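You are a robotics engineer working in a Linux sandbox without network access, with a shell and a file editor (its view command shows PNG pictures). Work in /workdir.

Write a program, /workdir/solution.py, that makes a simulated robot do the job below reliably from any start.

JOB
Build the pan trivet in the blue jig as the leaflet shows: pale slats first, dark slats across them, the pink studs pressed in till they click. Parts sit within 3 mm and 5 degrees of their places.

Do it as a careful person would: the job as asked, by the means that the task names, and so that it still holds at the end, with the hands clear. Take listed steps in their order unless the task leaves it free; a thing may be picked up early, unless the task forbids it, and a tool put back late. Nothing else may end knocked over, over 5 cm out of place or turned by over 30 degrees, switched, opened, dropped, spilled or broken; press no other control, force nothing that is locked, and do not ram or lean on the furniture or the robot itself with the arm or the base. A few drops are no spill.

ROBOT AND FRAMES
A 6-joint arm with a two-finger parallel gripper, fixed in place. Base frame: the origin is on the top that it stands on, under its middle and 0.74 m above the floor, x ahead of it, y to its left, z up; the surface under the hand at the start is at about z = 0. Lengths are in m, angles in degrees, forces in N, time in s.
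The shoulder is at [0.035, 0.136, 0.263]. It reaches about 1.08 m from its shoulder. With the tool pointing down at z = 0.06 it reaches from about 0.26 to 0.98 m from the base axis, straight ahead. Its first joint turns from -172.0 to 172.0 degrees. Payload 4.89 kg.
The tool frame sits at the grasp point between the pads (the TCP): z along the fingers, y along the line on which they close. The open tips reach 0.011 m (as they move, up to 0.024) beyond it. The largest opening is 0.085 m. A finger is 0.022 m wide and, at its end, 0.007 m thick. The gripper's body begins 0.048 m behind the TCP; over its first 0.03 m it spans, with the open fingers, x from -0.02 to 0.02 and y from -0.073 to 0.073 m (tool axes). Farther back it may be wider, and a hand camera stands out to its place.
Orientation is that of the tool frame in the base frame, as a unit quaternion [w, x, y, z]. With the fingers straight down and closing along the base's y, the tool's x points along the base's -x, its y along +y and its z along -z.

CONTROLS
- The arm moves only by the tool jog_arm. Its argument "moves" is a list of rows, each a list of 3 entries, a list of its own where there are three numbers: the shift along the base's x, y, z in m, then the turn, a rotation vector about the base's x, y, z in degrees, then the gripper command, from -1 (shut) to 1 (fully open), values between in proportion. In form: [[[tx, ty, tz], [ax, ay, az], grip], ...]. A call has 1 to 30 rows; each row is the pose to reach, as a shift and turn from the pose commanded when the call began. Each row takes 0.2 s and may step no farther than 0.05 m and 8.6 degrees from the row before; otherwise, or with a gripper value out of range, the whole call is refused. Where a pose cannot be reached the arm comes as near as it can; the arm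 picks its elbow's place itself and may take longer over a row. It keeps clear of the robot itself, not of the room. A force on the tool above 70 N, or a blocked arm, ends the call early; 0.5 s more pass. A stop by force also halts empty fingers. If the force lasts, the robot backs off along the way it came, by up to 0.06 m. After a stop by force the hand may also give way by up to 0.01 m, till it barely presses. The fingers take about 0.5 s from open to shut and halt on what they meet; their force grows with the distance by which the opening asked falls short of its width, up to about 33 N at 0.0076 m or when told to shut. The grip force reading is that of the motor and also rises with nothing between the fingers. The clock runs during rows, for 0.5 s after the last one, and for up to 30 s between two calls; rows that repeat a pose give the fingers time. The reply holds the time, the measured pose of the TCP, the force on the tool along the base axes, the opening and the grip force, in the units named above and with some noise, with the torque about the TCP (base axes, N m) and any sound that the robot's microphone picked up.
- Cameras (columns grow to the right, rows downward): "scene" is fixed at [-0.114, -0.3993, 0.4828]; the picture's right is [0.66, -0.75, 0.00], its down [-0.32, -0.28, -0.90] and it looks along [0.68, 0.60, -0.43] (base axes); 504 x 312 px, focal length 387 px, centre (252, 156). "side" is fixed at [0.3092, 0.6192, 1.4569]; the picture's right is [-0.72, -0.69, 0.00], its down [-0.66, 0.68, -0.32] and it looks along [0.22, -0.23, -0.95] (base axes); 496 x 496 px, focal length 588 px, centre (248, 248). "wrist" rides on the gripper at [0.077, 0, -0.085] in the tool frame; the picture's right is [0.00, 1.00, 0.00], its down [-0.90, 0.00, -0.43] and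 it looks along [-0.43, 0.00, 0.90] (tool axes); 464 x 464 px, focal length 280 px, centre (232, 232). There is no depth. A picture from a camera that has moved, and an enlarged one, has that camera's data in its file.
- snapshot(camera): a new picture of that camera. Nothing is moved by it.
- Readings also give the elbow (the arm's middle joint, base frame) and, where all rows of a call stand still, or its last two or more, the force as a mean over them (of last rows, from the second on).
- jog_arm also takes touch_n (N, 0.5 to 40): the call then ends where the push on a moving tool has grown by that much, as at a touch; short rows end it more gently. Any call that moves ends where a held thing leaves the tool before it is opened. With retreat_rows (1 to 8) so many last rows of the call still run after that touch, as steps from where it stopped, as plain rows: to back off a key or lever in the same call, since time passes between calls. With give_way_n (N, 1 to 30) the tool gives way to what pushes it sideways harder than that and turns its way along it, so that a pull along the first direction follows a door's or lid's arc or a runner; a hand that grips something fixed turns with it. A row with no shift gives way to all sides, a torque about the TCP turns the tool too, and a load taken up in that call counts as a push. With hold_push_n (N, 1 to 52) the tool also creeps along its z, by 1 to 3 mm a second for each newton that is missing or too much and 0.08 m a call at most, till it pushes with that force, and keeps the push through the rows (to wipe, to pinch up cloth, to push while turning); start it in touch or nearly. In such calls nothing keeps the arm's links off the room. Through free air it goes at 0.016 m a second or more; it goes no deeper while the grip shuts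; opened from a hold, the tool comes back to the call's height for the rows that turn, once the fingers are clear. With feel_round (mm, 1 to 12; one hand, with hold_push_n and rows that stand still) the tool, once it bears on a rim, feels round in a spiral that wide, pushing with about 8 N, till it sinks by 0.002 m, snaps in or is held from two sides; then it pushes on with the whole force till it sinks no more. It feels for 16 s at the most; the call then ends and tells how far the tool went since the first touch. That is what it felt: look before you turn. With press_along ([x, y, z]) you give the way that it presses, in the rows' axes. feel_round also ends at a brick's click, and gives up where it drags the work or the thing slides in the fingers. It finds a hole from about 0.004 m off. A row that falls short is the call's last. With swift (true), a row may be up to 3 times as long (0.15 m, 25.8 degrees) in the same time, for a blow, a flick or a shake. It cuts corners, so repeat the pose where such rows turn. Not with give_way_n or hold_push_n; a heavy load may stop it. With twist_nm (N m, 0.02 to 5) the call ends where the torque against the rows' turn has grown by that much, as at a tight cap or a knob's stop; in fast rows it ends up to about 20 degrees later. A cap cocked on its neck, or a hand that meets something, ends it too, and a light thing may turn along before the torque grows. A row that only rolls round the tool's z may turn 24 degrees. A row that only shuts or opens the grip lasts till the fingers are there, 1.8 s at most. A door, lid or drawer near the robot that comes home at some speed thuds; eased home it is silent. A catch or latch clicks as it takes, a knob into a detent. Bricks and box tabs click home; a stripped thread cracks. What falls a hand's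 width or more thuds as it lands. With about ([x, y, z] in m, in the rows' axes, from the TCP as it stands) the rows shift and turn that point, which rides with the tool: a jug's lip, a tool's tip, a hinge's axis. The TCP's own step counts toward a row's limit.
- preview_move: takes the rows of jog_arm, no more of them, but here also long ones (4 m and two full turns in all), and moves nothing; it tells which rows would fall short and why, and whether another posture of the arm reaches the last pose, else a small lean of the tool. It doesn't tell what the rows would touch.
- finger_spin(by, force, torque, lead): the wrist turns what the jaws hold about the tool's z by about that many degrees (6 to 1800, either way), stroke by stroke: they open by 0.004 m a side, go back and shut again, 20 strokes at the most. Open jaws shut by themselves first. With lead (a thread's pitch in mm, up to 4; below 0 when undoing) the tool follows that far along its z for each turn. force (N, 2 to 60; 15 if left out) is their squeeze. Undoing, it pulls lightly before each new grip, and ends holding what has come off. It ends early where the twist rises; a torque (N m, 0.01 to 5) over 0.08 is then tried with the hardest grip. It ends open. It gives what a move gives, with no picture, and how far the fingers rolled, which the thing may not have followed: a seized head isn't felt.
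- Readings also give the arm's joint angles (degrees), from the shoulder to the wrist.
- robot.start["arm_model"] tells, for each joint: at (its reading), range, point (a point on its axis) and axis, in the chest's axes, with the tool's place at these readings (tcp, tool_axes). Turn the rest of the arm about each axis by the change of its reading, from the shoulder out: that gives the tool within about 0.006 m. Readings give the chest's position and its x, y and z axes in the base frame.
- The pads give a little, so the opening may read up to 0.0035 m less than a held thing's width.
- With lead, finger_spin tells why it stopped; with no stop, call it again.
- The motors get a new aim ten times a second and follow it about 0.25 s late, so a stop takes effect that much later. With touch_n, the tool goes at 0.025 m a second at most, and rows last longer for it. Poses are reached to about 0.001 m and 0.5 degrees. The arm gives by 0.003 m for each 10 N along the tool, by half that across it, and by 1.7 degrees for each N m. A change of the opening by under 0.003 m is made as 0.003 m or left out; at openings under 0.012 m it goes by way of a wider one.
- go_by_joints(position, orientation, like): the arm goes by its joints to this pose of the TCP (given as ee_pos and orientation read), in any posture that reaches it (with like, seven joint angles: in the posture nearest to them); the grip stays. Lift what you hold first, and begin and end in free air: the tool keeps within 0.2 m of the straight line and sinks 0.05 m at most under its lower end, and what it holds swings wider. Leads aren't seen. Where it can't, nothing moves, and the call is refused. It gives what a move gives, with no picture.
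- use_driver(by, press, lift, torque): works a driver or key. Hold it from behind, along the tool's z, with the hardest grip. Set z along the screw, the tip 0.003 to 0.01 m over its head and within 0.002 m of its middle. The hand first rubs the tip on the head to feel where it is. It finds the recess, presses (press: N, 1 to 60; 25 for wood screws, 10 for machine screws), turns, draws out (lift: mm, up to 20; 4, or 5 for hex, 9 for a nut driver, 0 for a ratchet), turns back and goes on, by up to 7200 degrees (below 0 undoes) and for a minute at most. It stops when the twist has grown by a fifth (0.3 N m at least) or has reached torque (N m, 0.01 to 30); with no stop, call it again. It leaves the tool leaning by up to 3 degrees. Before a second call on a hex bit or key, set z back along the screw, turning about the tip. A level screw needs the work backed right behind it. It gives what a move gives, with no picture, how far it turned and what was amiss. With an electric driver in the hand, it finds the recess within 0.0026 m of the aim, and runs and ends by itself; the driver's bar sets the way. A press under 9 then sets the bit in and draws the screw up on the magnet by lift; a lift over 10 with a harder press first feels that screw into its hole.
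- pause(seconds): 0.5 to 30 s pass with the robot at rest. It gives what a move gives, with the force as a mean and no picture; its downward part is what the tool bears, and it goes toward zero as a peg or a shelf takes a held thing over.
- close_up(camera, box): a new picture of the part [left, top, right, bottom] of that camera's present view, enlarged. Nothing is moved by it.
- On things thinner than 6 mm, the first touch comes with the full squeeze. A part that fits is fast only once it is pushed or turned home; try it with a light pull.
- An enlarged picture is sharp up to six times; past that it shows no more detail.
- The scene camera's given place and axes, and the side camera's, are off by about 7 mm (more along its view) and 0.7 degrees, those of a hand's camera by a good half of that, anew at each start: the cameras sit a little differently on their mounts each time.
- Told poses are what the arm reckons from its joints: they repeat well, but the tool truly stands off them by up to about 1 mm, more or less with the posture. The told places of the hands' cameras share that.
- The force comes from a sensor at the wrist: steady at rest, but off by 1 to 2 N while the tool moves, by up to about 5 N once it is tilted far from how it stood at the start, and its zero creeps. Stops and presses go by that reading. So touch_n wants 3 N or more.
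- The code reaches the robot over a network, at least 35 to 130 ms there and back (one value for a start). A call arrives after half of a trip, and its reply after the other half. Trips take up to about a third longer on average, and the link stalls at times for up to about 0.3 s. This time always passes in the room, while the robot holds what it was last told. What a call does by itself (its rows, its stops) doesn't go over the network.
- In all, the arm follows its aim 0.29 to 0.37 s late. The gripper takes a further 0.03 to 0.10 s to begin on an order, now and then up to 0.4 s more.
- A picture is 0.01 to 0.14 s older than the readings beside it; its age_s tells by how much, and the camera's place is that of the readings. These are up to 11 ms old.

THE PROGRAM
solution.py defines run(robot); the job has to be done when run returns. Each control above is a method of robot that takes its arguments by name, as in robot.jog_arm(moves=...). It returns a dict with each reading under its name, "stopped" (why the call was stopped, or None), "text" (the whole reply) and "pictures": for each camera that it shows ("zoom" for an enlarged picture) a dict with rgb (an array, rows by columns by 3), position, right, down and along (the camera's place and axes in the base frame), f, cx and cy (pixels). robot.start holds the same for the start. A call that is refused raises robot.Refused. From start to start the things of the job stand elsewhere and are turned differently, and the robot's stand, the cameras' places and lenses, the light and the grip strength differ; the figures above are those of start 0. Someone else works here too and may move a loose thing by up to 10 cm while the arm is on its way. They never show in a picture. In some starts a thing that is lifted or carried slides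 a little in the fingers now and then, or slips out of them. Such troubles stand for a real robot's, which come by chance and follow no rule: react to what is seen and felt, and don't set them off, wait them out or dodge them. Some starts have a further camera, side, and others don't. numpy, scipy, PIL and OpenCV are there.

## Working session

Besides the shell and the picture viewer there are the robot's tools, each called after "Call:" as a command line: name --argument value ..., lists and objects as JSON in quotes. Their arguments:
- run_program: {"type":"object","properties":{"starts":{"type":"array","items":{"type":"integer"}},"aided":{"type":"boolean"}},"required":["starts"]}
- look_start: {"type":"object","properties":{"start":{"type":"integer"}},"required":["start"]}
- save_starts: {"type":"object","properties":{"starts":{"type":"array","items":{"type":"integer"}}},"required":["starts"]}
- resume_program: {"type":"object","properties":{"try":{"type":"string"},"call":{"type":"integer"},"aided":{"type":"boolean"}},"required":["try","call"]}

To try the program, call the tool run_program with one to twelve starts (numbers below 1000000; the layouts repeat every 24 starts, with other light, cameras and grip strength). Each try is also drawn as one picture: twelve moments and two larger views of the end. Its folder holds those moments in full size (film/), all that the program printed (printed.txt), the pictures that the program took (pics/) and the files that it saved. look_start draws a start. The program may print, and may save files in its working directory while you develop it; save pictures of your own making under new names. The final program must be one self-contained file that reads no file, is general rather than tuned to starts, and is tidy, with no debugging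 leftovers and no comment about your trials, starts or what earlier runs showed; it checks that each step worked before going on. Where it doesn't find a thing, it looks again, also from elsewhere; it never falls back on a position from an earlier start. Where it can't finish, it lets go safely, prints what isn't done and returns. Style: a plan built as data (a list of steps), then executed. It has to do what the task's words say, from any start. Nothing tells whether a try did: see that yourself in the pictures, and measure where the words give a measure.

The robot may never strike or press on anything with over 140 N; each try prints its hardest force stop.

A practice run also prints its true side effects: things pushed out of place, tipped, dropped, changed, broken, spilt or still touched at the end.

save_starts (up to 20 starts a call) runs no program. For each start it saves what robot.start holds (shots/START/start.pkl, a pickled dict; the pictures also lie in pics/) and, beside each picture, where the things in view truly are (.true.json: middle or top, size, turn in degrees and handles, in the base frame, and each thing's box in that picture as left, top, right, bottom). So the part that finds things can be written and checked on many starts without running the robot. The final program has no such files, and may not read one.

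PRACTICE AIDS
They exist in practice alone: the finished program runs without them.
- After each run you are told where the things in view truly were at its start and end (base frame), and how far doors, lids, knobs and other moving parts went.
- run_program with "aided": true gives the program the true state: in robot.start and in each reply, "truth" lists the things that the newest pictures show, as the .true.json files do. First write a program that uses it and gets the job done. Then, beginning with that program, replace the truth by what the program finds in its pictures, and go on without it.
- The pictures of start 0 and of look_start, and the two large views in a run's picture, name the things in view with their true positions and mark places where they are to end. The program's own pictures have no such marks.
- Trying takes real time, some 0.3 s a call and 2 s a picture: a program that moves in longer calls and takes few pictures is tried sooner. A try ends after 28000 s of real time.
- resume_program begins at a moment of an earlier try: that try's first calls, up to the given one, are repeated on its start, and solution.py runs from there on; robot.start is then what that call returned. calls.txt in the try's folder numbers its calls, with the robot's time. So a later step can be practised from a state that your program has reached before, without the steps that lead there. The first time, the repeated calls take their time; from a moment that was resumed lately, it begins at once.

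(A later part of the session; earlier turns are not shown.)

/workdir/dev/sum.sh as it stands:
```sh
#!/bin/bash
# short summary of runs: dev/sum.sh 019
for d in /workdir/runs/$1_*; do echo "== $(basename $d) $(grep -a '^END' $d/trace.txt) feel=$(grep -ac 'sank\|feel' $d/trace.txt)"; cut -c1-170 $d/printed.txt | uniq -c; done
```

Call:
run_program --starts '[1016,1042,1043,1044,1023,1000,1001,1052]'

```text
start 1016: the program ran to its end; ended at 814 s after 418 calls; force stops 0; side effects: none; picture: runs/038_start1016/film.png
truly, at the start (base frame, m): long pale slat middle [0.45, -0.351, 0.011], turned -6.0 degrees; short pale slat middle [0.288, -0.291, 0.011], turned 6.0 degrees; long pale slat middle [0.326, -0.233, 0.011], turned 4.0 degrees; long pale slat middle [0.339, -0.176, 0.011], turned 11.0 degrees; short pale slat middle [0.397, -0.102, 0.011], turned 8.0 degrees; short dark slat middle [0.389, -0.654, 0.011], turned 37.0 degrees; long dark slat middle [0.319, -0.729, 0.011], turned -1.0 degrees; long dark slat middle [0.351, -0.778, 0.011], turned 3.0 degrees; short dark slat middle [0.366, -0.841, 0.011], turned 1.0 degrees; long dark slat middle [0.285, -0.906, 0.011], turned 13.0 degrees; silicone stud middle [0.0, -0.247, 0.008], turned 100.0 degrees; silicone stud middle [0.185, -0.24, 0.013], turned -90.0 degrees; silicone stud middle [0.288, -0.368, 0.008], turned -74.0 degrees; silicone stud middle [0.225, -0.634, 0.008], turned -21.0 degrees; silicone stud middle [0.185, -0.76, 0.013], turned -90.0 degrees; silicone stud middle [0.071, -0.865, 0.008], turned 41.0 degrees
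truly, at the end (base frame, m): long pale slat middle [0.285, -0.5, 0.023], turned -90.0 degrees; short pale slat middle [0.365, -0.5, 0.023], turned -90.0 degrees; long pale slat middle [0.325, -0.5, 0.023], turned 90.0 degrees; long pale slat middle [0.245, -0.5, 0.023], turned -90.0 degrees; short pale slat middle [0.205, -0.5, 0.023], turned -90.0 degrees; short dark slat middle [0.285, -0.58, 0.023], turned 0.0 degrees; long dark slat middle [0.284, -0.5, 0.023], turned 0.0 degrees; long dark slat middle [0.285, -0.54, 0.023], turned 0.0 degrees; short dark slat middle [0.285, -0.42, 0.023], turned 0.0 degrees; long dark slat middle [0.285, -0.46, 0.023], turned 0.0 degrees; silicone stud middle [0.225, -0.46, 0.035], turned 10.0 degrees; silicone stud middle [0.345, -0.46, 0.035], turned -45.0 degrees; silicone stud middle [0.344, -0.5, 0.035], turned -141.0 degrees; silicone stud middle [0.345, -0.541, 0.035], turned 60.0 degrees; silicone stud middle [0.224, -0.5, 0.035], turned -60.0 degrees; silicone stud middle [0.225, -0.54, 0.035], turned 32.0 degrees
the trivet is built

start 1042: the program ran to its end; ended at 775 s after 412 calls; force stops 0; side effects: none; picture: runs/038_start1042/film.png
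truly, at the start (base frame, m): long pale slat middle [0.726, 0.22, 0.011], turned -52.0 degrees; short pale slat middle [0.728, 0.288, 0.011], turned -46.0 degrees; long pale slat middle [0.79, 0.3, 0.011], turned -48.0 degrees; long pale slat middle [0.87, 0.286, 0.011], turned -49.0 degrees; short pale slat middle [0.853, 0.439, 0.011], turned -27.0 degrees; short dark slat middle [0.514, -0.05, 0.011], turned -49.0 degrees; long dark slat middle [0.416, -0.049, 0.011], turned -44.0 degrees; long dark slat middle [0.396, -0.078, 0.011], turned -45.0 degrees; short dark slat middle [0.349, -0.124, 0.011], turned -19.0 degrees; long dark slat middle [0.321, -0.191, 0.011], turned 134.0 degrees; silicone stud middle [0.773, 0.513, 0.008], turned -71.0 degrees; silicone stud middle [0.532, 0.403, 0.008], turned -78.0 degrees; silicone stud middle [0.607, 0.288, 0.008], turned 15.0 degrees; silicone stud middle [0.576, 0.005, 0.008], turned 39.0 degrees; silicone stud middle [0.434, 0.036, 0.008], turned -12.0 degrees; silicone stud middle [0.346, -0.287, 0.008], turned -6.0 degrees
truly, at the end (base frame, m): long pale slat middle [0.556, 0.152, 0.023], turned -135.0 degrees; short pale slat middle [0.612, 0.096, 0.023], turned -135.0 degrees; long pale slat middle [0.584, 0.124, 0.023], turned -135.0 degrees; long pale slat middle [0.527, 0.18, 0.023], turned -135.0 degrees; short pale slat middle [0.499, 0.209, 0.023], turned -135.0 degrees; short dark slat middle [0.499, 0.095, 0.023], turned -45.0 degrees; long dark slat middle [0.556, 0.152, 0.023], turned -45.0 degrees; long dark slat middle [0.528, 0.123, 0.023], turned -45.0 degrees; short dark slat middle [0.612, 0.209, 0.023], turned -45.0 degrees; long dark slat middle [0.583, 0.18, 0.023], turned 135.0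 degrees; silicone stud middle [0.485, 0.166, 0.035], turned -79.0 degrees; silicone stud middle [0.513, 0.194, 0.035], turned -46.0 degrees; silicone stud middle [0.626, 0.138, 0.035], turned -150.0 degrees; silicone stud middle [0.598, 0.109, 0.035], turned 113.0 degrees; silicone stud middle [0.57, 0.081, 0.035], turned -58.0 degrees; silicone stud middle [0.541, 0.223, 0.035], turned 152.0 degrees
press in the stud at (-40, 60): the part slipped out of the fingers
the trivet is built

start 1043: the program ran to its end; ended at 873 s after 436 calls; force stops 0; side effects: none; picture: runs/038_start1043/film.png
truly, at the start (base frame, m): long pale slat middle [0.309, -0.353, 0.011], turned 1.0 degrees; short pale slat middle [0.333, -0.265, 0.011], turned 6.0 degrees; long pale slat middle [0.384, -0.219, 0.011], turned 2.0 degrees; long pale slat middle [0.348, -0.165, 0.011], turned -4.0 degrees; short pale slat middle [0.348, -0.105, 0.011], turned 0.0 degrees; short dark slat middle [0.24, -0.662, 0.011], turned -2.0 degrees; long dark slat middle [0.372, -0.741, 0.011], turned 2.0 degrees; long dark slat middle [0.332, -0.79, 0.011], turned -1.0 degrees; short dark slat middle [0.304, -0.828, 0.011], turned -4.0 degrees; long dark slat middle [0.276, -0.925, 0.011], turned 20.0 degrees; silicone stud middle [0.202, -0.159, 0.008], turned -74.0 degrees; silicone stud middle [0.212, -0.235, 0.008], turned -132.0 degrees; silicone stud middle [0.401, -0.42, 0.008], turned 46.0 degrees; silicone stud middle [0.386, -0.658, 0.008], turned 5.0 degrees; silicone stud middle [0.185, -0.76, 0.013], turned -90.0 degrees; silicone stud middle [0.125, -0.796, 0.008], turned -137.0 degrees
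truly, at the end (base frame, m): long pale slat middle [0.285, -0.5, 0.023], turned -90.0 degrees; short pale slat middle [0.365, -0.5, 0.023], turned -90.0 degrees; long pale slat middle [0.325, -0.5, 0.023], turned -90.0 degrees; long pale slat middle [0.245, -0.5, 0.023], turned -90.0 degrees; short pale slat middle [0.205, -0.5, 0.023], turned -89.0 degrees; short dark slat middle [0.285, -0.58, 0.023], turned 0.0 degrees; long dark slat middle [0.285, -0.5, 0.023], turned 0.0 degrees; long dark slat middle [0.285, -0.54, 0.023], turned 0.0 degrees; short dark slat middle [0.285, -0.42, 0.023], turned 0.0 degrees; long dark slat middle [0.284, -0.46, 0.023], turned 0.0 degrees; silicone stud middle [0.224, -0.46, 0.035], turned 71.0 degrees; silicone stud middle [0.344, -0.46, 0.035], turned 116.0 degrees; silicone stud middle [0.345, -0.5, 0.035], turned 121.0 degrees; silicone stud middle [0.345, -0.54, 0.035], turned 72.0 degrees; silicone stud middle [0.225, -0.5, 0.035], turned -122.0 degrees; silicone stud middle [0.225, -0.54, 0.035], turned 7.0 degrees
lay the long pale slat at (0, -40): the part slipped out of the fingers
lay the short pale slat at (0, -80): the part slipped out of the fingers
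the trivet is built

start 1044: the program ran to its end; ended at 730 s after 377 calls; force stops 0; side effects: none; picture: runs/038_start1044/film.png
truly, at the start (base frame, m): long pale slat middle [0.51, -0.043, 0.011], turned 45.0 degrees; short pale slat middle [0.494, 0.009, 0.011], turned 58.0 degrees; long pale slat middle [0.441, 0.036, 0.011], turned 49.0 degrees; long pale slat middle [0.406, 0.071, 0.011], turned -138.0 degrees; short pale slat middle [0.306, 0.093, 0.011], turned 26.0 degrees; short dark slat middle [0.693, -0.31, 0.011], turned 42.0 degrees; long dark slat middle [0.8, -0.295, 0.011], turned 42.0 degrees; long dark slat middle [0.816, -0.359, 0.011], turned 45.0 degrees; short dark slat middle [0.85, -0.38, 0.011], turned 39.0 degrees; long dark slat middle [0.875, -0.439, 0.011], turned 45.0 degrees; silicone stud middle [0.505, 0.197, 0.008], turned -141.0 degrees; silicone stud middle [0.336, -0.074, 0.013], turned -45.0 degrees; silicone stud middle [0.518, -0.319, 0.008], turned -143.0 degrees; silicone stud middle [0.403, -0.061, 0.008], turned 145.0 degrees; silicone stud middle [0.604, -0.545, 0.008], turned -7.0 degrees; silicone stud middle [0.843, -0.54, 0.008], turned -64.0 degrees
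truly, at the end (base frame, m): long pale slat middle [0.591, -0.188, 0.023], turned -45.0 degrees; short pale slat middle [0.647, -0.131, 0.023], turned 135.0 degrees; long pale slat middle [0.619, -0.16, 0.023], turned -45.0 degrees; long pale slat middle [0.562, -0.216, 0.023], turned 135.0 degrees; short pale slat middle [0.534, -0.244, 0.023], turned -45.0 degrees; short dark slat middle [0.647, -0.244, 0.023], turned 45.0 degrees; long dark slat middle [0.59, -0.188, 0.023], turned 45.0 degrees; long dark slat middle [0.62, -0.216, 0.023], turned 45.0 degrees; short dark slat middle [0.534, -0.131, 0.023], turned 45.0 degrees; long dark slat middle [0.562, -0.16, 0.023], turned 45.0 degrees; silicone stud middle [0.519, -0.202, 0.035], turned -169.0 degrees; silicone stud middle [0.605, -0.118, 0.035], turned 3.0 degrees; silicone stud middle [0.633, -0.146, 0.035], turned -139.0 degrees; silicone stud middle [0.662, -0.174, 0.035], turned -131.0 degrees; silicone stud middle [0.548, -0.23, 0.035], turned 40.0 degrees; silicone stud middle [0.577, -0.258, 0.035], turned -136.0 degrees
the trivet is built

start 1023: the program ran to its end; ended at 769 s after 393 calls; force stops 0; side effects: none; picture: runs/038_start1023/film.png
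truly, at the start (base frame, m): long pale slat middle [0.468, -0.029, 0.011], turned 42.0 degrees; short pale slat middle [0.426, -0.006, 0.011], turned 39.0 degrees; long pale slat middle [0.393, 0.08, 0.011], turned 49.0 degrees; long pale slat middle [0.388, 0.155, 0.011], turned 47.0 degrees; short pale slat middle [0.297, 0.12, 0.011], turned 45.0 degrees; short dark slat middle [0.735, -0.232, 0.011], turned -123.0 degrees; long dark slat middle [0.751, -0.285, 0.011], turned 45.0 degrees; long dark slat middle [0.842, -0.255, 0.011], turned 42.0 degrees; short dark slat middle [0.818, -0.351, 0.011], turned 46.0 degrees; long dark slat middle [0.761, -0.471, 0.011], turned 46.0 degrees; silicone stud middle [0.198, 0.101, 0.008], turned -80.0 degrees; silicone stud middle [0.301, -0.039, 0.013], turned -45.0 degrees; silicone stud middle [0.473, -0.236, 0.008], turned 117.0 degrees; silicone stud middle [0.581, 0.001, 0.008], turned 66.0 degrees; silicone stud middle [0.665, -0.322, 0.008], turned -129.0 degrees; silicone stud middle [0.886, -0.396, 0.008], turned -157.0 degrees
truly, at the end (base frame, m): long pale slat middle [0.555, -0.152, 0.023], turned -45.0 degrees; short pale slat middle [0.612, -0.096, 0.023], turned -44.0 degrees; long pale slat middle [0.583, -0.124, 0.023], turned -45.0 degrees; long pale slat middle [0.527, -0.181, 0.023], turned -45.0 degrees; short pale slat middle [0.499, -0.209, 0.023], turned -45.0 degrees; short dark slat middle [0.612, -0.209, 0.023], turned -135.0 degrees; long dark slat middle [0.556, -0.153, 0.023], turned 45.0 degrees; long dark slat middle [0.584, -0.18, 0.023], turned 45.0 degrees; short dark slat middle [0.498, -0.096, 0.023], turned 45.0 degrees; long dark slat middle [0.526, -0.124, 0.023],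 turned 45.0 degrees; silicone stud middle [0.484, -0.167, 0.035], turned -123.0 degrees; silicone stud middle [0.569, -0.082, 0.035], turned -1.0 degrees; silicone stud middle [0.626, -0.138, 0.035], turned -145.0 degrees; silicone stud middle [0.598, -0.11, 0.035], turned 135.0 degrees; silicone stud middle [0.513, -0.195, 0.035], turned -132.0 degrees; silicone stud middle [0.541, -0.223, 0.035], turned -169.0 degrees
the trivet is built

start 1000: the program ran to its end; ended at 907 s after 442 calls; force stops 0; side effects: none; picture: runs/038_start1000/film.png
truly, at the start (base frame, m): long pale slat middle [0.51, -0.11, 0.011], turned 43.0 degrees; short pale slat middle [0.46, -0.051, 0.011], turned 56.0 degrees; long pale slat middle [0.414, -0.026, 0.011], turned 46.0 degrees; long pale slat middle [0.382, 0.009, 0.011], turned 42.0 degrees; short pale slat middle [0.336, 0.049, 0.011], turned 47.0 degrees; short dark slat middle [0.776, -0.296, 0.011], turned 40.0 degrees; long dark slat middle [0.793, -0.374, 0.011], turned 53.0 degrees; long dark slat middle [0.82, -0.417, 0.011], turned 45.0 degrees; short dark slat middle [0.825, -0.497, 0.011], turned 39.0 degrees; long dark slat middle [0.834, -0.586, 0.011], turned 55.0 degrees; silicone stud middle [0.3, 0.13, 0.008], turned 177.0 degrees; silicone stud middle [0.336, -0.145, 0.013], turned -45.0 degrees; silicone stud middle [0.63, -0.512, 0.008], turned 56.0 degrees; silicone stud middle [0.651, -0.108, 0.008], turned -152.0 degrees; silicone stud middle [0.704, -0.513, 0.013], turned -45.0 degrees; silicone stud middle [0.76, -0.584, 0.008], turned -18.0 degrees
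truly, at the end (base frame, m): long pale slat middle [0.59, -0.258, 0.023], turned -45.0 degrees; short pale slat middle [0.647, -0.201, 0.023], turned 135.0 degrees; long pale slat middle [0.618, -0.23, 0.023], turned 135.0 degrees; long pale slat middle [0.562, -0.286, 0.023], turned -45.0 degrees; short pale slat middle [0.533, -0.314, 0.023], turned -45.0 degrees; short dark slat middle [0.647, -0.315, 0.023], turned 45.0 degrees; long dark slat middle [0.59, -0.258, 0.023], turned 45.0 degrees; long dark slat middle [0.619, -0.286, 0.023], turned 45.0 degrees; short dark slat middle [0.534, -0.201, 0.023], turned 45.0 degrees; long dark slat middle [0.561, -0.23, 0.023], turned 45.0 degrees; silicone stud middle [0.519, -0.272, 0.035], turned -134.0 degrees; silicone stud middle [0.604, -0.187, 0.035], turned -63.0 degrees; silicone stud middle [0.548, -0.3, 0.035], turned 42.0 degrees; silicone stud middle [0.633, -0.216, 0.035], turned -169.0 degrees; silicone stud middle [0.661, -0.244, 0.035], turned -63.0 degrees; silicone stud middle [0.576, -0.329, 0.035], turned 100.0 degrees
press in the stud at (40, -60): the stud does not stand in its hole
the trivet is built

start 1001: the program ran to its end; ended at 675 s after 366 calls; force stops 0; side effects: none; picture: runs/038_start1001/film.png
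truly, at the start (base frame, m): long pale slat middle [0.471, -0.077, 0.011], turned 35.0 degrees; short pale slat middle [0.418, -0.026, 0.011], turned 41.0 degrees; long pale slat middle [0.395, 0.017, 0.011], turned 49.0 degrees; long pale slat middle [0.361, 0.042, 0.011], turned 45.0 degrees; short pale slat middle [0.318, 0.088, 0.011], turned 30.0 degrees; short dark slat middle [0.654, -0.347, 0.011], turned 37.0 degrees; long dark slat middle [0.742, -0.341, 0.011], turned 45.0 degrees; long dark slat middle [0.811, -0.36, 0.011], turned 53.0 degrees; short dark slat middle [0.792, -0.445, 0.011], turned 45.0 degrees; long dark slat middle [0.852, -0.545, 0.011], turned -8.0 degrees; silicone stud middle [0.175, -0.214, 0.008], turned 71.0 degrees; silicone stud middle [0.279, -0.174, 0.008], turned 118.0 degrees; silicone stud middle [0.528, -0.418, 0.008], turned -33.0 degrees; silicone stud middle [0.747, -0.273, 0.008], turned -39.0 degrees; silicone stud middle [0.668, -0.477, 0.013], turned -45.0 degrees; silicone stud middle [0.691, -0.543, 0.007], turned -166.0 degrees
truly, at the end (base frame, m): long pale slat middle [0.555, -0.223, 0.023], turned -46.0 degrees; short pale slat middle [0.612, -0.166, 0.023], turned -46.0 degrees; long pale slat middle [0.584, -0.195, 0.023], turned -46.0 degrees; long pale slat middle [0.527, -0.251, 0.023], turned -46.0 degrees; short pale slat middle [0.499, -0.28, 0.023], turned -46.0 degrees; short dark slat middle [0.611, -0.28, 0.023], turned 45.0 degrees; long dark slat middle [0.555, -0.223, 0.023], turned 45.0 degrees; long dark slat middle [0.583, -0.252, 0.023], turned 45.0 degrees; short dark slat middle [0.5, -0.165, 0.023], turned 45.0 degrees; long dark slat middle [0.527, -0.194, 0.023], turned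 45.0 degrees; silicone stud middle [0.485, -0.236, 0.035], turned 43.0 degrees; silicone stud middle [0.513, -0.266, 0.035], turned -133.0 degrees; silicone stud middle [0.57, -0.152, 0.035], turned -148.0 degrees; silicone stud middle [0.598, -0.181, 0.035], turned -139.0 degrees; silicone stud middle [0.626, -0.209, 0.035], turned -52.0 degrees; silicone stud middle [0.541, -0.294, 0.035], turned 169.0 degrees
press in the stud at (-40, 60): the part slipped out of the fingers
the trivet is built

start 1052: the program ran to its end; ended at 917 s after 484 calls; force stops 0; side effects: none; picture: runs/038_start1052/film.png
truly, at the start (base frame, m): long pale slat middle [0.487, -0.035, 0.011], turned 45.0 degrees; short pale slat middle [0.404, -0.047, 0.011], turned 45.0 degrees; long pale slat middle [0.397, 0.007, 0.011], turned 44.0 degrees; long pale slat middle [0.363, 0.041, 0.011], turned 53.0 degrees; short pale slat middle [0.318, 0.091, 0.011], turned 37.0 degrees; short dark slat middle [0.596, -0.396, 0.011], turned 29.0 degrees; long dark slat middle [0.736, -0.353, 0.011], turned 44.0 degrees; long dark slat middle [0.825, -0.349, 0.011], turned 44.0 degrees; short dark slat middle [0.817, -0.427, 0.011], turned 42.0 degrees; long dark slat middle [0.901, -0.444, 0.011], turned 28.0 degrees; silicone stud middle [0.268, -0.215, 0.008], turned -24.0 degrees; silicone stud middle [0.301, -0.11, 0.013], turned -45.0 degrees; silicone stud middle [0.353, -0.373, 0.008], turned 101.0 degrees; silicone stud middle [0.709, -0.321, 0.008], turned -32.0 degrees; silicone stud middle [0.668, -0.477, 0.013], turned -45.0 degrees; silicone stud middle [0.536, -0.575, 0.008], turned 98.0 degrees
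truly, at the end (base frame, m): long pale slat middle [0.555, -0.223, 0.023], turned 135.0 degrees; short pale slat middle [0.612, -0.167, 0.023], turned -45.0 degrees; long pale slat middle [0.584, -0.195, 0.023], turned 135.0 degrees; long pale slat middle [0.527, -0.252, 0.023], turned -45.0 degrees; short pale slat middle [0.499, -0.28, 0.023], turned -45.0 degrees; short dark slat middle [0.612, -0.28, 0.023], turned 45.0 degrees; long dark slat middle [0.555, -0.223, 0.023], turned 45.0 degrees; long dark slat middle [0.584, -0.251, 0.023], turned 45.0 degrees; short dark slat middle [0.499, -0.166, 0.023], turned 45.0 degrees; long dark slat middle [0.527, -0.195, 0.023], turned 45.0 degrees; silicone stud middle [0.541, -0.294, 0.035], turned -152.0 degrees; silicone stud middle [0.569, -0.153, 0.035], turned 14.0 degrees; silicone stud middle [0.513, -0.266, 0.035], turned -10.0 degrees; silicone stud middle [0.598, -0.181, 0.035], turned -122.0 degrees; silicone stud middle [0.626, -0.209, 0.035], turned -37.0 degrees; silicone stud middle [0.485, -0.238, 0.035], turned -33.0 degrees
lay the long pale slat at (0, 0): the part slipped out of the fingers
lay the long pale slat at (0, -40): the part slipped out of the fingers
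press in the stud at (0, -60): the part slipped out of the fingers
press in the stud at (40, -60): the part slipped out of the fingers
press in the stud at (40, -60): the part slipped out of the fingers
the trivet is built
```

```bash
cd /workdir; dev/sum.sh 038; grep -a -n -B22 -A28 "TROUBLE" runs/038_start1000/trace.txt | cut -c1-220
```

```text
== 038_start1000 END t906 real946 mount [0.7 2.8 0.7 0.  0.2 0.1] feel=6
      1 press in the stud at (40, -60): the stud does not stand in its hole
      1 the trivet is built
== 038_start1001 END t674 real763 mount [-5.6 -0.7 -1.1 -0.1 -0.3 -0.1] feel=0
      1 press in the stud at (-40, 60): the part slipped out of the fingers
      1 the trivet is built
== 038_start1016 END t814 real875 mount [ 1.4  1.3 -4.4  0.  -0.3 -0.1] feel=1
      1 the trivet is built
== 038_start1023 END t769 real812 mount [ 3.1  1.1 -0.1  0.2  0.2 -0.3] feel=0
      1 the trivet is built
== 038_start1042 END t775 real848 mount [-0.1 -3.3 -1.7  0.4 -0.4 -0.3] feel=2
      1 press in the stud at (-40, 60): the part slipped out of the fingers
      1 the trivet is built
== 038_start1043 END t873 real909 mount [-1.1 -0.4 -9.8 -0.1 -0.2 -0.1] feel=0
      1 lay the long pale slat at (0, -40): the part slipped out of the fingers
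      1 lay the short pale slat at (0, -80): the part slipped out of the fingers
      1 the trivet is built
== 038_start1044 END t730 real825 mount [-1.8  1.4  5.1  0.1 -0.1  0.3] feel=2
      1 the trivet is built
== 038_start1052 END t917 real931 mount [-1.7  1.  -3.4 -0.5  0.2 -0.1] feel=0
      1 lay the long pale slat at (0, 0): the part slipped out of the fingers
      1 lay the long pale slat at (0, -40): the part slipped out of the fingers
      1 press in the stud at (0, -60): the part slipped out of the fingers
      2 press in the stud at (40, -60): the part slipped out of the fingers
      1 the trivet is built
181-    t668 touch_top<press_in_stud<carry_out err [ 0.1 -0.3 10.2] F [-0.2 -0.5 -0.4] w0.0 stopped in row 12: the force on the tool changed by as much as was ask 
182-    t674 rise<press_in_stud<carry_out err [-0.2  0.1  1.8] F [-6.8  5.1 27. ] w0.0   snap
183-STEP press in the stud at (40, -60) t676 real765 call 334
184-    examined 65 ('pink', 0) [ 350.1 -111.1    7.4   21.4  -88.2   21.4] z [ 1. -0. -0.] True True
185-    choose None pink [ 350.1 -111.1    7.4]
186-    choose pink open 30 lean 0/0 camup 0.0 tip [-2.  0.  3.] t2.2
187-    track 66 take<restage<fetch pink 0 d [-0.2 -0.1 -0.2 -0.1  0.1  0. ] q1.00 at [ 350.4 -111.     7.3]
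188-    choose pink open 30 lean 0/0 camup 0.0 tip [-2.  0.  3.] t1.8
189-    t692 take<restage<fetch err [ 0.3  1.1 -0.3] F [-0.2 -0.6 -1.1] w30.0  
190-    t694 grip<take<restage err [-0.1 -0.7  0.3] F [-0.7  0.  -0.5] w17.5  
191-    t702 put_down<restage<fetch err [ 0.5 -0.8  3. ] F [ 0.  -0.2 -0.1] w17.5 stopped in row 13: the force on the tool changed by as much as was ask 
192-    t704 grip<let_go<put_down err [0. 0. 0.] F [ 0.1 -0.3 -0.4] w26.4  
193-    examined 67 ('pink', 0) [281.5  19.    7.4  23.4 -88.   23.3] z [ 1. -0. -0.] True True
194-    choose pink open 30 lean 45/45 camup -0.7 tip [1.5 0.  4.3] t0.0
195-    track 68 take<fetch<fill pink 0 d [ 0.1  0.3 -3.3 -0.1  0.  -0. ] q1.00 at [284.2  20.8   7.5]
196-    choose pink open 30 lean 45/45 camup -0.7 tip [1.5 0.  4.3] t0.0
197-    t718 take<fetch<fill err [0.5 0.  0.1] F [ 0.3 -0.2 -1.1] w30.4  
198-    t719 grip<take<fetch err [-0.1 -0.1  0.1] F [ 0.2 -0.4 -0.6] w14.5  
199-    track 69 look_in_hand<insert<fill pink 0 d [ 0.   0.3  0.   0.3 -0.2 -0. ] q0.68 at [ 39.9 -59.7  56. ]
200-    t731 insert<fill<press_in_stud err [0.2 0.3 2. ] F [-2.3 -1.5  2.9] w14.9  
201-    t733 grip<let_go<fill err [-0.1  0.  -0.1] F [-0.7 -1.2 -1.8] w23.8  
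202-    track 70 press_in_stud<carry_out<run pink 0 d [ -2.5  -1.9   2.9  22.5 -23.6   6.3] q0.97 at [ 37.5 -61.9  37.9]
203:TROUBLE the stud does not stand in its hole call 363
204-STEP find the loose parts t737 real806 call 363
205-    parts [71, 72, 73, 74, 75] pi0(37,-64,39)0 pi0(-479,71,7)0
206-STEP clear the jig of stray studs t755 real816 call 374
207-    examined 77 ('pink', 0) [ 38.2 -62.4  38.6  12.9 -34.3  39.7] z [ 0.6 -0.   0.8] False True
208-    choose pink open 30 lean 0/24 camup 0.0 tip [-1.2  0.   1.4] t4.0
209-    track 78 take<set_aside<<genexpr> pink 0 d [ 0.1  0.3  0.6 -0.4  0.7 -0.9] q0.99 at [ 37.8 -62.4  39.2]
210-    choose pink open 30 lean 0/25 camup 0.0 tip [ 0.1 -0.   0.5] t3.8
211-    t781 take<set_aside<<genexpr> err [-0.2 -0.2  0.8] F [-0.1 -0.3 -0.7] w29.7  
212-    t782 grip<take<set_aside err [ 0.  -0.1  0.2] F [ 0.2 -0.6  0. ] w14.9  
213-    t791 put_down<set_aside<<genexpr> err [ 0.5 -0.3  3.9] F [ 0.9 -0.9  0. ] w14.5 stopped in row 12: the force on the tool changed by as much as was ask 
214-    t792 grip<let_go<put_down err [0. 0. 0.] F [ 0.5 -0.5 -0.7] w24.1  
215-STEP press in the stud at (40, -60) t794 real847 call 389
216-    examined 80 ('pink', 0) [  41.  -179.4    6.3   14.5  -59.2   24.9] z [ 0.9 -0.   0.5] True True
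217-    choose pink open 30 lean 15/45 camup -0.3 tip [1.5 0.  4.3] t0.0
218-    track 81 take<fetch<fill pink 0 d [ 0.1  0.4 -0.2 -0.2  0.  -0.1] q1.00 at [  41.1 -179.     6.3]
219-    choose pink open 30 lean 15/45 camup -0.3 tip [1.5 0.  4.3] t0.0
220-    t810 take<fetch<fill err [0.3 0.7 0.2] F [ 0.1 -1.2 -0.7] w30.0  
221-    t812 grip<take<fetch err [-0.1  0.   0.1] F [ 0.3 -0.7 -0.2] w13.9  
222-    track 82 look_in_hand<insert<fill pink 0 d [ 0.1  1.  -0.   0.2 -0.1 -0. ] q0.78 at [ 39.4 -59.7  55.7]
223-    t822 insert<fill<press_in_stud err [0.3 0.1 3.6] F [-0.7 -1.6 -1.5] w14.9 stopped in row 11: the force on the tool changed by as much as was ask 
224-    t830 insert<fill<press_in_stud err [-2.4  0.8 -3.4] F [ 0.2 -2.2 -1.2] w15.8 stopped in row 2: it sank and bears again, or is held from two sides;  
225-    t832 grip<let_go<fill err [ 0.   0.  -0.1] F [-0.9 -1.4 -2.5] w24.4  
226-    track 83 press_in_stud<carry_out<run pink 0 d [-1.  -0.4 -0.2  0.6 -0.2  1.2] q1.00 at [ 39.  -60.4  34.8]
227-    t840 touch_top<press_in_stud<carry_out err [-0.1  0.7  9.9] F [-0.5 -0.5 -0.4] w0.0 stopped in row 11: the force on the tool changed by as much as was ask 
228-    t845 rise<press_in_stud<carry_out err [0.2 0.  1.9] F [-2.   4.6 19.2] w0.0   snap
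229-STEP press in the stud at (-40, -60) t847 real891 call 414
230-    examined 84 ('pink', 0) [-481.2   70.2    7.4 -102.7  -39.5 -102.8] z [1. 0. 0.] True True
231-    choose pink open 30 lean 38/52 camup 0.6 tip [0.5 0.  5.2] t0.0
```

```bash
cd /workdir/dev; cat > lint.py <<'E'
import ast,re,collections
src=open('main.py').read(); T=ast.parse(src)
names=collections.Counter(n.id for n in ast.walk(T) if isinstance(n,ast.Name) and isinstance(n.ctx,ast.Load))
attrs=collections.Counter(n.attr for n in ast.walk(T) if isinstance(n,ast.Attribute) and isinstance(n.ctx,ast.Load))
for n in T.body:
    if isinstance(n,(ast.Import,ast.ImportFrom)):
        for a in n.names:
            if not names[a.asname or a.name]: print('unused import',a.name)
    elif isinstance(n,(ast.FunctionDef,ast.ClassDef)):
        if not names[n.name]: print('unused',n.name)
        if isinstance(n,ast.ClassDef):
            for m in n.body:
                if isinstance(m,ast.FunctionDef) and not m.name.startswith('__') and not attrs[m.name]: print('unused method',n.name,m.name)
    elif isinstance(n,ast.Assign):
        for t in ast.walk(n):
            if isinstance(t,ast.Name) and isinstance(t.ctx,ast.Store) and not names[t.id]: print('unused const',t.id)
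for f in ast.walk(T):
    if isinstance(f,ast.FunctionDef):
        L={n.id for n in ast.walk(f) if isinstance(n,ast.Name) and isinstance(n.ctx,ast.Load)}
        S={n.id for n in ast.walk(f) if isinstance(n,ast.Name) and isinstance(n.ctx,ast.Store)}|{a.arg for a in f.args.args}
        for s in S-L-{'_','self'}: print('unused local',f.name,s)
for n in ast.walk(T):
    if isinstance(n,ast.Attribute) and isinstance(n.ctx,ast.Store) and not attrs[n.attr]: print('unused attr',n.attr)
print(len(src.splitlines()),'lines; longest',max(map(len,src.splitlines())))
print([l for l in src.splitlines() if re.search(r'print\(|open\(|\bstart \d|trial|debug|truth',l)])
E
python3 lint.py; cat src/a_geom.py src/c_parts.py
```

```text
1745 lines; longest 120
['    Each trial direction of its axis is compared with the patch by its widths."""', '            print(f"{step.name}: {trouble}")', '    print("not done: " + "; ".join(left) if left else "the trivet is built")']
"""Builds the pan trivet in its jig: pale slats, dark slats across them, then the studs.

The job is a list of steps (PLAN). Everything is found with the wrist camera, whose mounting
error is first measured on the jig. Poses are 4 x 4 matrices in the base frame, in metres;
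the sizes of the parts and of the hand are written in millimetres.
"""
import itertools
from collections import Counter
from dataclasses import dataclass, field, replace
from typing import Callable

import cv2
import numpy as np
from scipy.optimize import least_squares
from scipy.sparse.csgraph import dijkstra
from scipy.spatial.transform import Rotation

MM = 0.001
UP = np.array([0.0, 0.0, 1.0])
DOWN = np.diag([-1.0, 1.0, -1.0, 1.0])


class Trouble(Exception):
    """A step did not work; the message says what was seen or felt."""


# ---------------------------------------------------------------- geometry

def shift(x=0.0, y=0.0, z=0.0):
    """Translation(s) by so many millimetres."""
    offset = np.stack(np.broadcast_arrays(x, y, z), -1) * MM
    return frame(np.eye(3), offset)


def turn(axis, degrees):
    """Rotation(s) about the axis 'x', 'y' or 'z'."""
    return frame(rotation(np.radians(degrees)[..., None] * np.eye(3)["xyz".index(axis)]), np.zeros(3))


def rotation(vector):
    vector = np.asarray(vector, float)
    return Rotation.from_rotvec(vector.reshape(-1, 3)).as_matrix().reshape(vector.shape + (3,))


def rotation_vector(matrix):
    return Rotation.from_matrix(matrix.reshape(-1, 3, 3)).as_rotvec().reshape(matrix.shape[:-1])


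def frame(axes, origin):
    pose = np.zeros(np.broadcast_shapes(np.shape(axes)[:-2], np.shape(origin)[:-1]) + (4, 4))
    pose[..., :3, :3], pose[..., :3, 3], pose[..., 3, 3] = axes, origin, 1.0
    return pose


def nudge(six):
    """A small motion given as three shifts (mm) and a rotation vector (degrees)."""
    return frame(rotation(np.radians(six[3:])), np.asarray(six[:3]) * MM)


def moved(pose, offset):
    return frame(pose[..., :3, :3], pose[..., :3, 3] + offset)


def place(pose, points):
    return points @ pose[:3, :3].T + pose[:3, 3]


def heading(pose):
    return np.degrees(np.arctan2(pose[..., 1, 0], pose[..., 0, 0]))


def length(vector):
    return np.linalg.norm(vector, axis=-1)


def unit(vector):
    return vector / (length(vector)[..., None] + 1e-12)


def dot(a, b):
    return (a * b).sum(-1)


def wrap(degrees):
    return (degrees + 180.0) % 360.0 - 180.0


def distance(a, b):
    return length(a[..., :3, 3] - b[..., :3, 3])


def angle(a, b):
    return np.degrees(np.arccos(np.clip(((a[..., :3, :3] * b[..., :3, :3]).sum((-1, -2)) - 1) / 2, -1, 1)))


def grid(*axes):
    """Every combination of the values, as one flat array for each argument."""
    return [a.ravel().astype(float) for a in np.meshgrid(*axes, indexing="ij")]


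inv = np.linalg.inv


@dataclass
class Boxes:
    """Oriented boxes: frames (..., n, 4, 4) at their middles and half sizes (n, 3)."""
    frames: np.ndarray
    halves: np.ndarray

    @staticmethod
    def of(*spans):
        """From rows of (x0, x1, y0, y1, z0, z1) in millimetres."""
        spans = np.array(spans, float).reshape(-1, 3, 2)
        return Boxes(shift(*spans.mean(2).T), np.abs(spans[..., 1] - spans[..., 0]) * MM / 2)

    def at(self, pose):
        return Boxes(pose[..., None, :, :] @ self.frames, self.halves)

    def grown(self, millimetres):
        return Boxes(self.frames, self.halves + millimetres * MM)

    def __add__(self, other):
        return Boxes(np.concatenate([self.frames, other.frames], -3), np.concatenate([self.halves, other.halves]))

    def __getitem__(self, which):
        return Boxes(self.frames[..., which, :, :], self.halves[which])

    def corners(self):
        signs = np.array(list(itertools.product((-1, 1), repeat=3)))
        return np.array([place(f, signs * h) for f, h in zip(self.frames, self.halves)])

    def extents(self):
        return (np.abs(self.frames[..., :3, :3]) @ self.halves[..., None])[..., 0]

    def top_under(self, point, near):
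        """The height of the highest of these level boxes that lies under a point or so many millimetres beside it."""
        local = np.einsum("nji,nj->ni", self.frames[:, :3, :3], (point - self.frames[:, :3, 3]) * [1, 1, 0])
        tops = self.frames[:, 2, 3] + self.extents()[:, 2]
        return tops[(np.abs(local) < self.halves + near * MM).all(1) & (tops < point[2] + 10 * MM)].max(initial=0)

    def gap(self, fixed, cap=0.03):
        """For each of the m placings (m, n, 4, 4): the least gap to the fixed boxes, at most cap."""
        if len(self.frames) > 500:
            return np.concatenate([Boxes(half, self.halves).gap(fixed, cap) for half in np.array_split(self.frames, 2)])
        apart = np.abs(self.frames[:, :, None, :3, 3] - fixed.frames[:, :3, 3])
        m, i, j = np.nonzero((apart - self.extents()[:, :, None] - fixed.extents()).max(-1) < cap)
        one, two, a, b = self.frames[m, i], fixed.frames[j], self.halves[i], fixed.halves[j]
        r = one[:, :3, :3].swapaxes(1, 2) @ two[:, :3, :3]
        t = np.einsum("nji,nj->ni", one[:, :3, :3], two[:, :3, 3] - one[:, :3, 3])
        q, u, v = np.abs(r), [1, 2, 0], [2, 0, 1]
        own = np.abs(t) - a - np.einsum("nij,nj->ni", q, b)
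        other = np.abs(np.einsum("ni,nij->nj", t, r)) - b - np.einsum("ni,nij->nj", a, q)
        crossed = (np.abs(t[:, v, None] * r[:, u] - t[:, u, None] * r[:, v])
                   - a[:, u, None] * q[:, v] - a[:, v, None] * q[:, u]
                   - b[:, None, u] * q[:, :, v] - b[:, None, v] * q[:, :, u])
        crossed = np.where(q < 0.999, crossed / np.sqrt(np.maximum(1 - r * r, 1e-6)), -1.0)
        gaps = np.full(len(self.frames), cap)
        np.minimum.at(gaps, m, np.hstack([own, other, crossed.reshape(-1, 9)]).max(1))
        return gaps


# ---------------------------------------------------------------- the parts (millimetres)

PLATE, RACK = (240, 210, 12), (148, 25, 12)
PLATE_ROUNDING, LUG_TOP, RACK_HOLES = 1.75, 18, (-50, 0, 50)
LONG, SHORT, SLAT_WIDTH, SLAT_HEIGHT = 210, 130, 16, 22
PITCH, NOTCH = 40, 16.5
TRIVET_TOP = PLATE[2] + SLAT_HEIGHT
SLAT_LEVELS = (11, 22, 33, 44)
SHEET_WIDTH, SHEET_HEIGHT, SHEET_LEAN = 420, 297, 27
HEAD_RADIUS, HEAD_HEIGHT, PIN_RADIUS, PIN_LENGTH = 7.5, 10, 3.5, 8

# How a stud can rest on a level top: the slope of its axis (degrees), and the height of its frame.
STUD_RESTS = {0: HEAD_RADIUS, 30: 6.5, 90: PIN_LENGTH, -90: HEAD_HEIGHT}


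@dataclass(eq=False)
class Part:
    """A slat's frame is at its middle, x along it, z up as it lies in the trivet. A stud's is under
    the middle of its head, z from the pin to the head. `sure` tells that it is known how the part lies."""
    colour: str
    size: int
    pose: np.ndarray
    sure: bool = False

    @property
    def is_stud(self):
        return self.colour == "pink"

    @property
    def kind(self):
        return self.colour, self.size

    def at(self, pose):
        return replace(self, pose=pose)

    def body(self):
        if self.is_stud:
            r, p = HEAD_RADIUS, PIN_RADIUS
            return Boxes.of((-r, r, -r, r, 0, HEAD_HEIGHT), (-p, p, -p, p, -PIN_LENGTH, 0))
        return block((self.size, SLAT_WIDTH, SLAT_HEIGHT), -SLAT_HEIGHT / 2)

    def boxes(self):
        return self.body().at(self.pose)

    def rests(self):
        """The poses in which it can be left on a table, the usual one first."""
        if self.is_stud:
            return [shift(z=height) @ turn("y", slope - 90.0) for slope, height in STUD_RESTS.items()]
        return [shift(z=(SLAT_WIDTH if roll % 180 else SLAT_HEIGHT) / 2) @ turn("x", roll)
                for roll in (0, 90, 180, 270)]


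def boxes_of(parts):
    return sum((part.boxes() for part in parts), Boxes.of())


def block(size, bottom=0):
    x, y, z = size
    return Boxes.of((-x / 2, x / 2, -y / 2, y / 2, bottom, bottom + z))


def jig_boxes():
    """The plate, and on each half of it the row of lugs, the slats' end stops and the bolts."""
    stops = [(size / 2, size / 2 + 11, y - 8, y + 8, 0, LUG_TOP)
             for size, y in ((LONG, 0), (LONG, 40), (LONG, -40), (SHORT, 80), (SHORT, -80))]
    half = Boxes.of((12, 28, -99, 99, 0, LUG_TOP), *stops, (-111, 111, 84, 96, 0, PLATE[2] + 2.5))
    return block(PLATE) + half + half.at(turn("z", 180.0))


def notches(size):
    count = (size - SLAT_WIDTH) // 2 // PITCH
    return PITCH * np.arange(-count, count + 1)


def slat_solid(part):
    """A slat as its unbroken half and its teeth."""
    x, y, z = part.size / 2, SLAT_WIDTH / 2, SLAT_HEIGHT / 2 * (1 if part.colour == "pale" else -1)
    cuts = np.r_[-x, (notches(part.size)[:, None] + np.array([-1, 1]) * (NOTCH / 2 + 0.7)).ravel(), x]
    return Boxes.of((-x, x, -y, y, -z, 0), *[(a, b, -y, y, 0, z) for a, b in cuts.reshape(-1, 2)])


def slat_edges(part):
    """Points on a slat's edges: (points, the edges' directions, the normals of the two faces)."""
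    x, y, z = part.size / 2, SLAT_WIDTH / 2, SLAT_HEIGHT / 2
    teeth = [(n + dx * (NOTCH / 2 + bevel), height) for n in notches(part.size)
             for dx, bevel, height in ((-1, 0.7, z), (-1, 0, 0), (1, 0, 0), (1, 0.7, z))]
    outline = np.array([(x, -z), (-x, -z), (-x, z), *teeth, (x, z)])
    if part.colour == "dark":
        outline = -outline
    corners = np.insert(outline, 1, 0, axis=1)
    runs = np.roll(corners, -1, 0) - corners
    across = np.array([0.0, 1.0, 0.0])
    normals = unit(np.cross(runs, across))
    rows = []
    for corner, run, normal, before in zip(corners, runs, normals, np.roll(normals, 1, 0)):
        rows += [(corner + across * t, across, normal, before) for t in np.linspace(2 - y, y - 2, 7)]
        for t, side in itertools.product(np.arange(2, length(run) - 1.5, 3), (-1, 1)):
            rows.append((corner + unit(run) * t + side * y * across, unit(run), normal, side * across))
    points, directions, one, other = np.array(rows).swapaxes(0, 1)
    return points * MM, directions, one, other


def stud_outlines():
    """Points on the rims of the stud's head and of its pin; each of the two is convex."""
    a = np.linspace(0, 2 * np.pi, 48, endpoint=False)
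    rims = (((HEAD_RADIUS, 0), (HEAD_RADIUS, HEAD_HEIGHT - 1.2), (HEAD_RADIUS - 1.2, HEAD_HEIGHT)),
            ((PIN_RADIUS, 0), (PIN_RADIUS, 1 - PIN_LENGTH), (PIN_RADIUS - 1, -PIN_LENGTH)))
    return np.array([np.concatenate([np.c_[r * np.cos(a), r * np.sin(a), 0 * a + z] for r, z in body])
                     for body in rims]) * MM


def leaflet_boxes(foot):
    """The leaning sheet and the stand behind it, from the frame at the middle of its lower edge."""
    half = SHEET_WIDTH / 2
    sheet = Boxes.of((-half, half, 0, 70, 0, SHEET_HEIGHT)).at(turn("x", -SHEET_LEAN))
    return (sheet + Boxes.of((-half, half, 70, 135, 0, 135), (-half, half, 135, 200, 0, 265))).at(foot)
```

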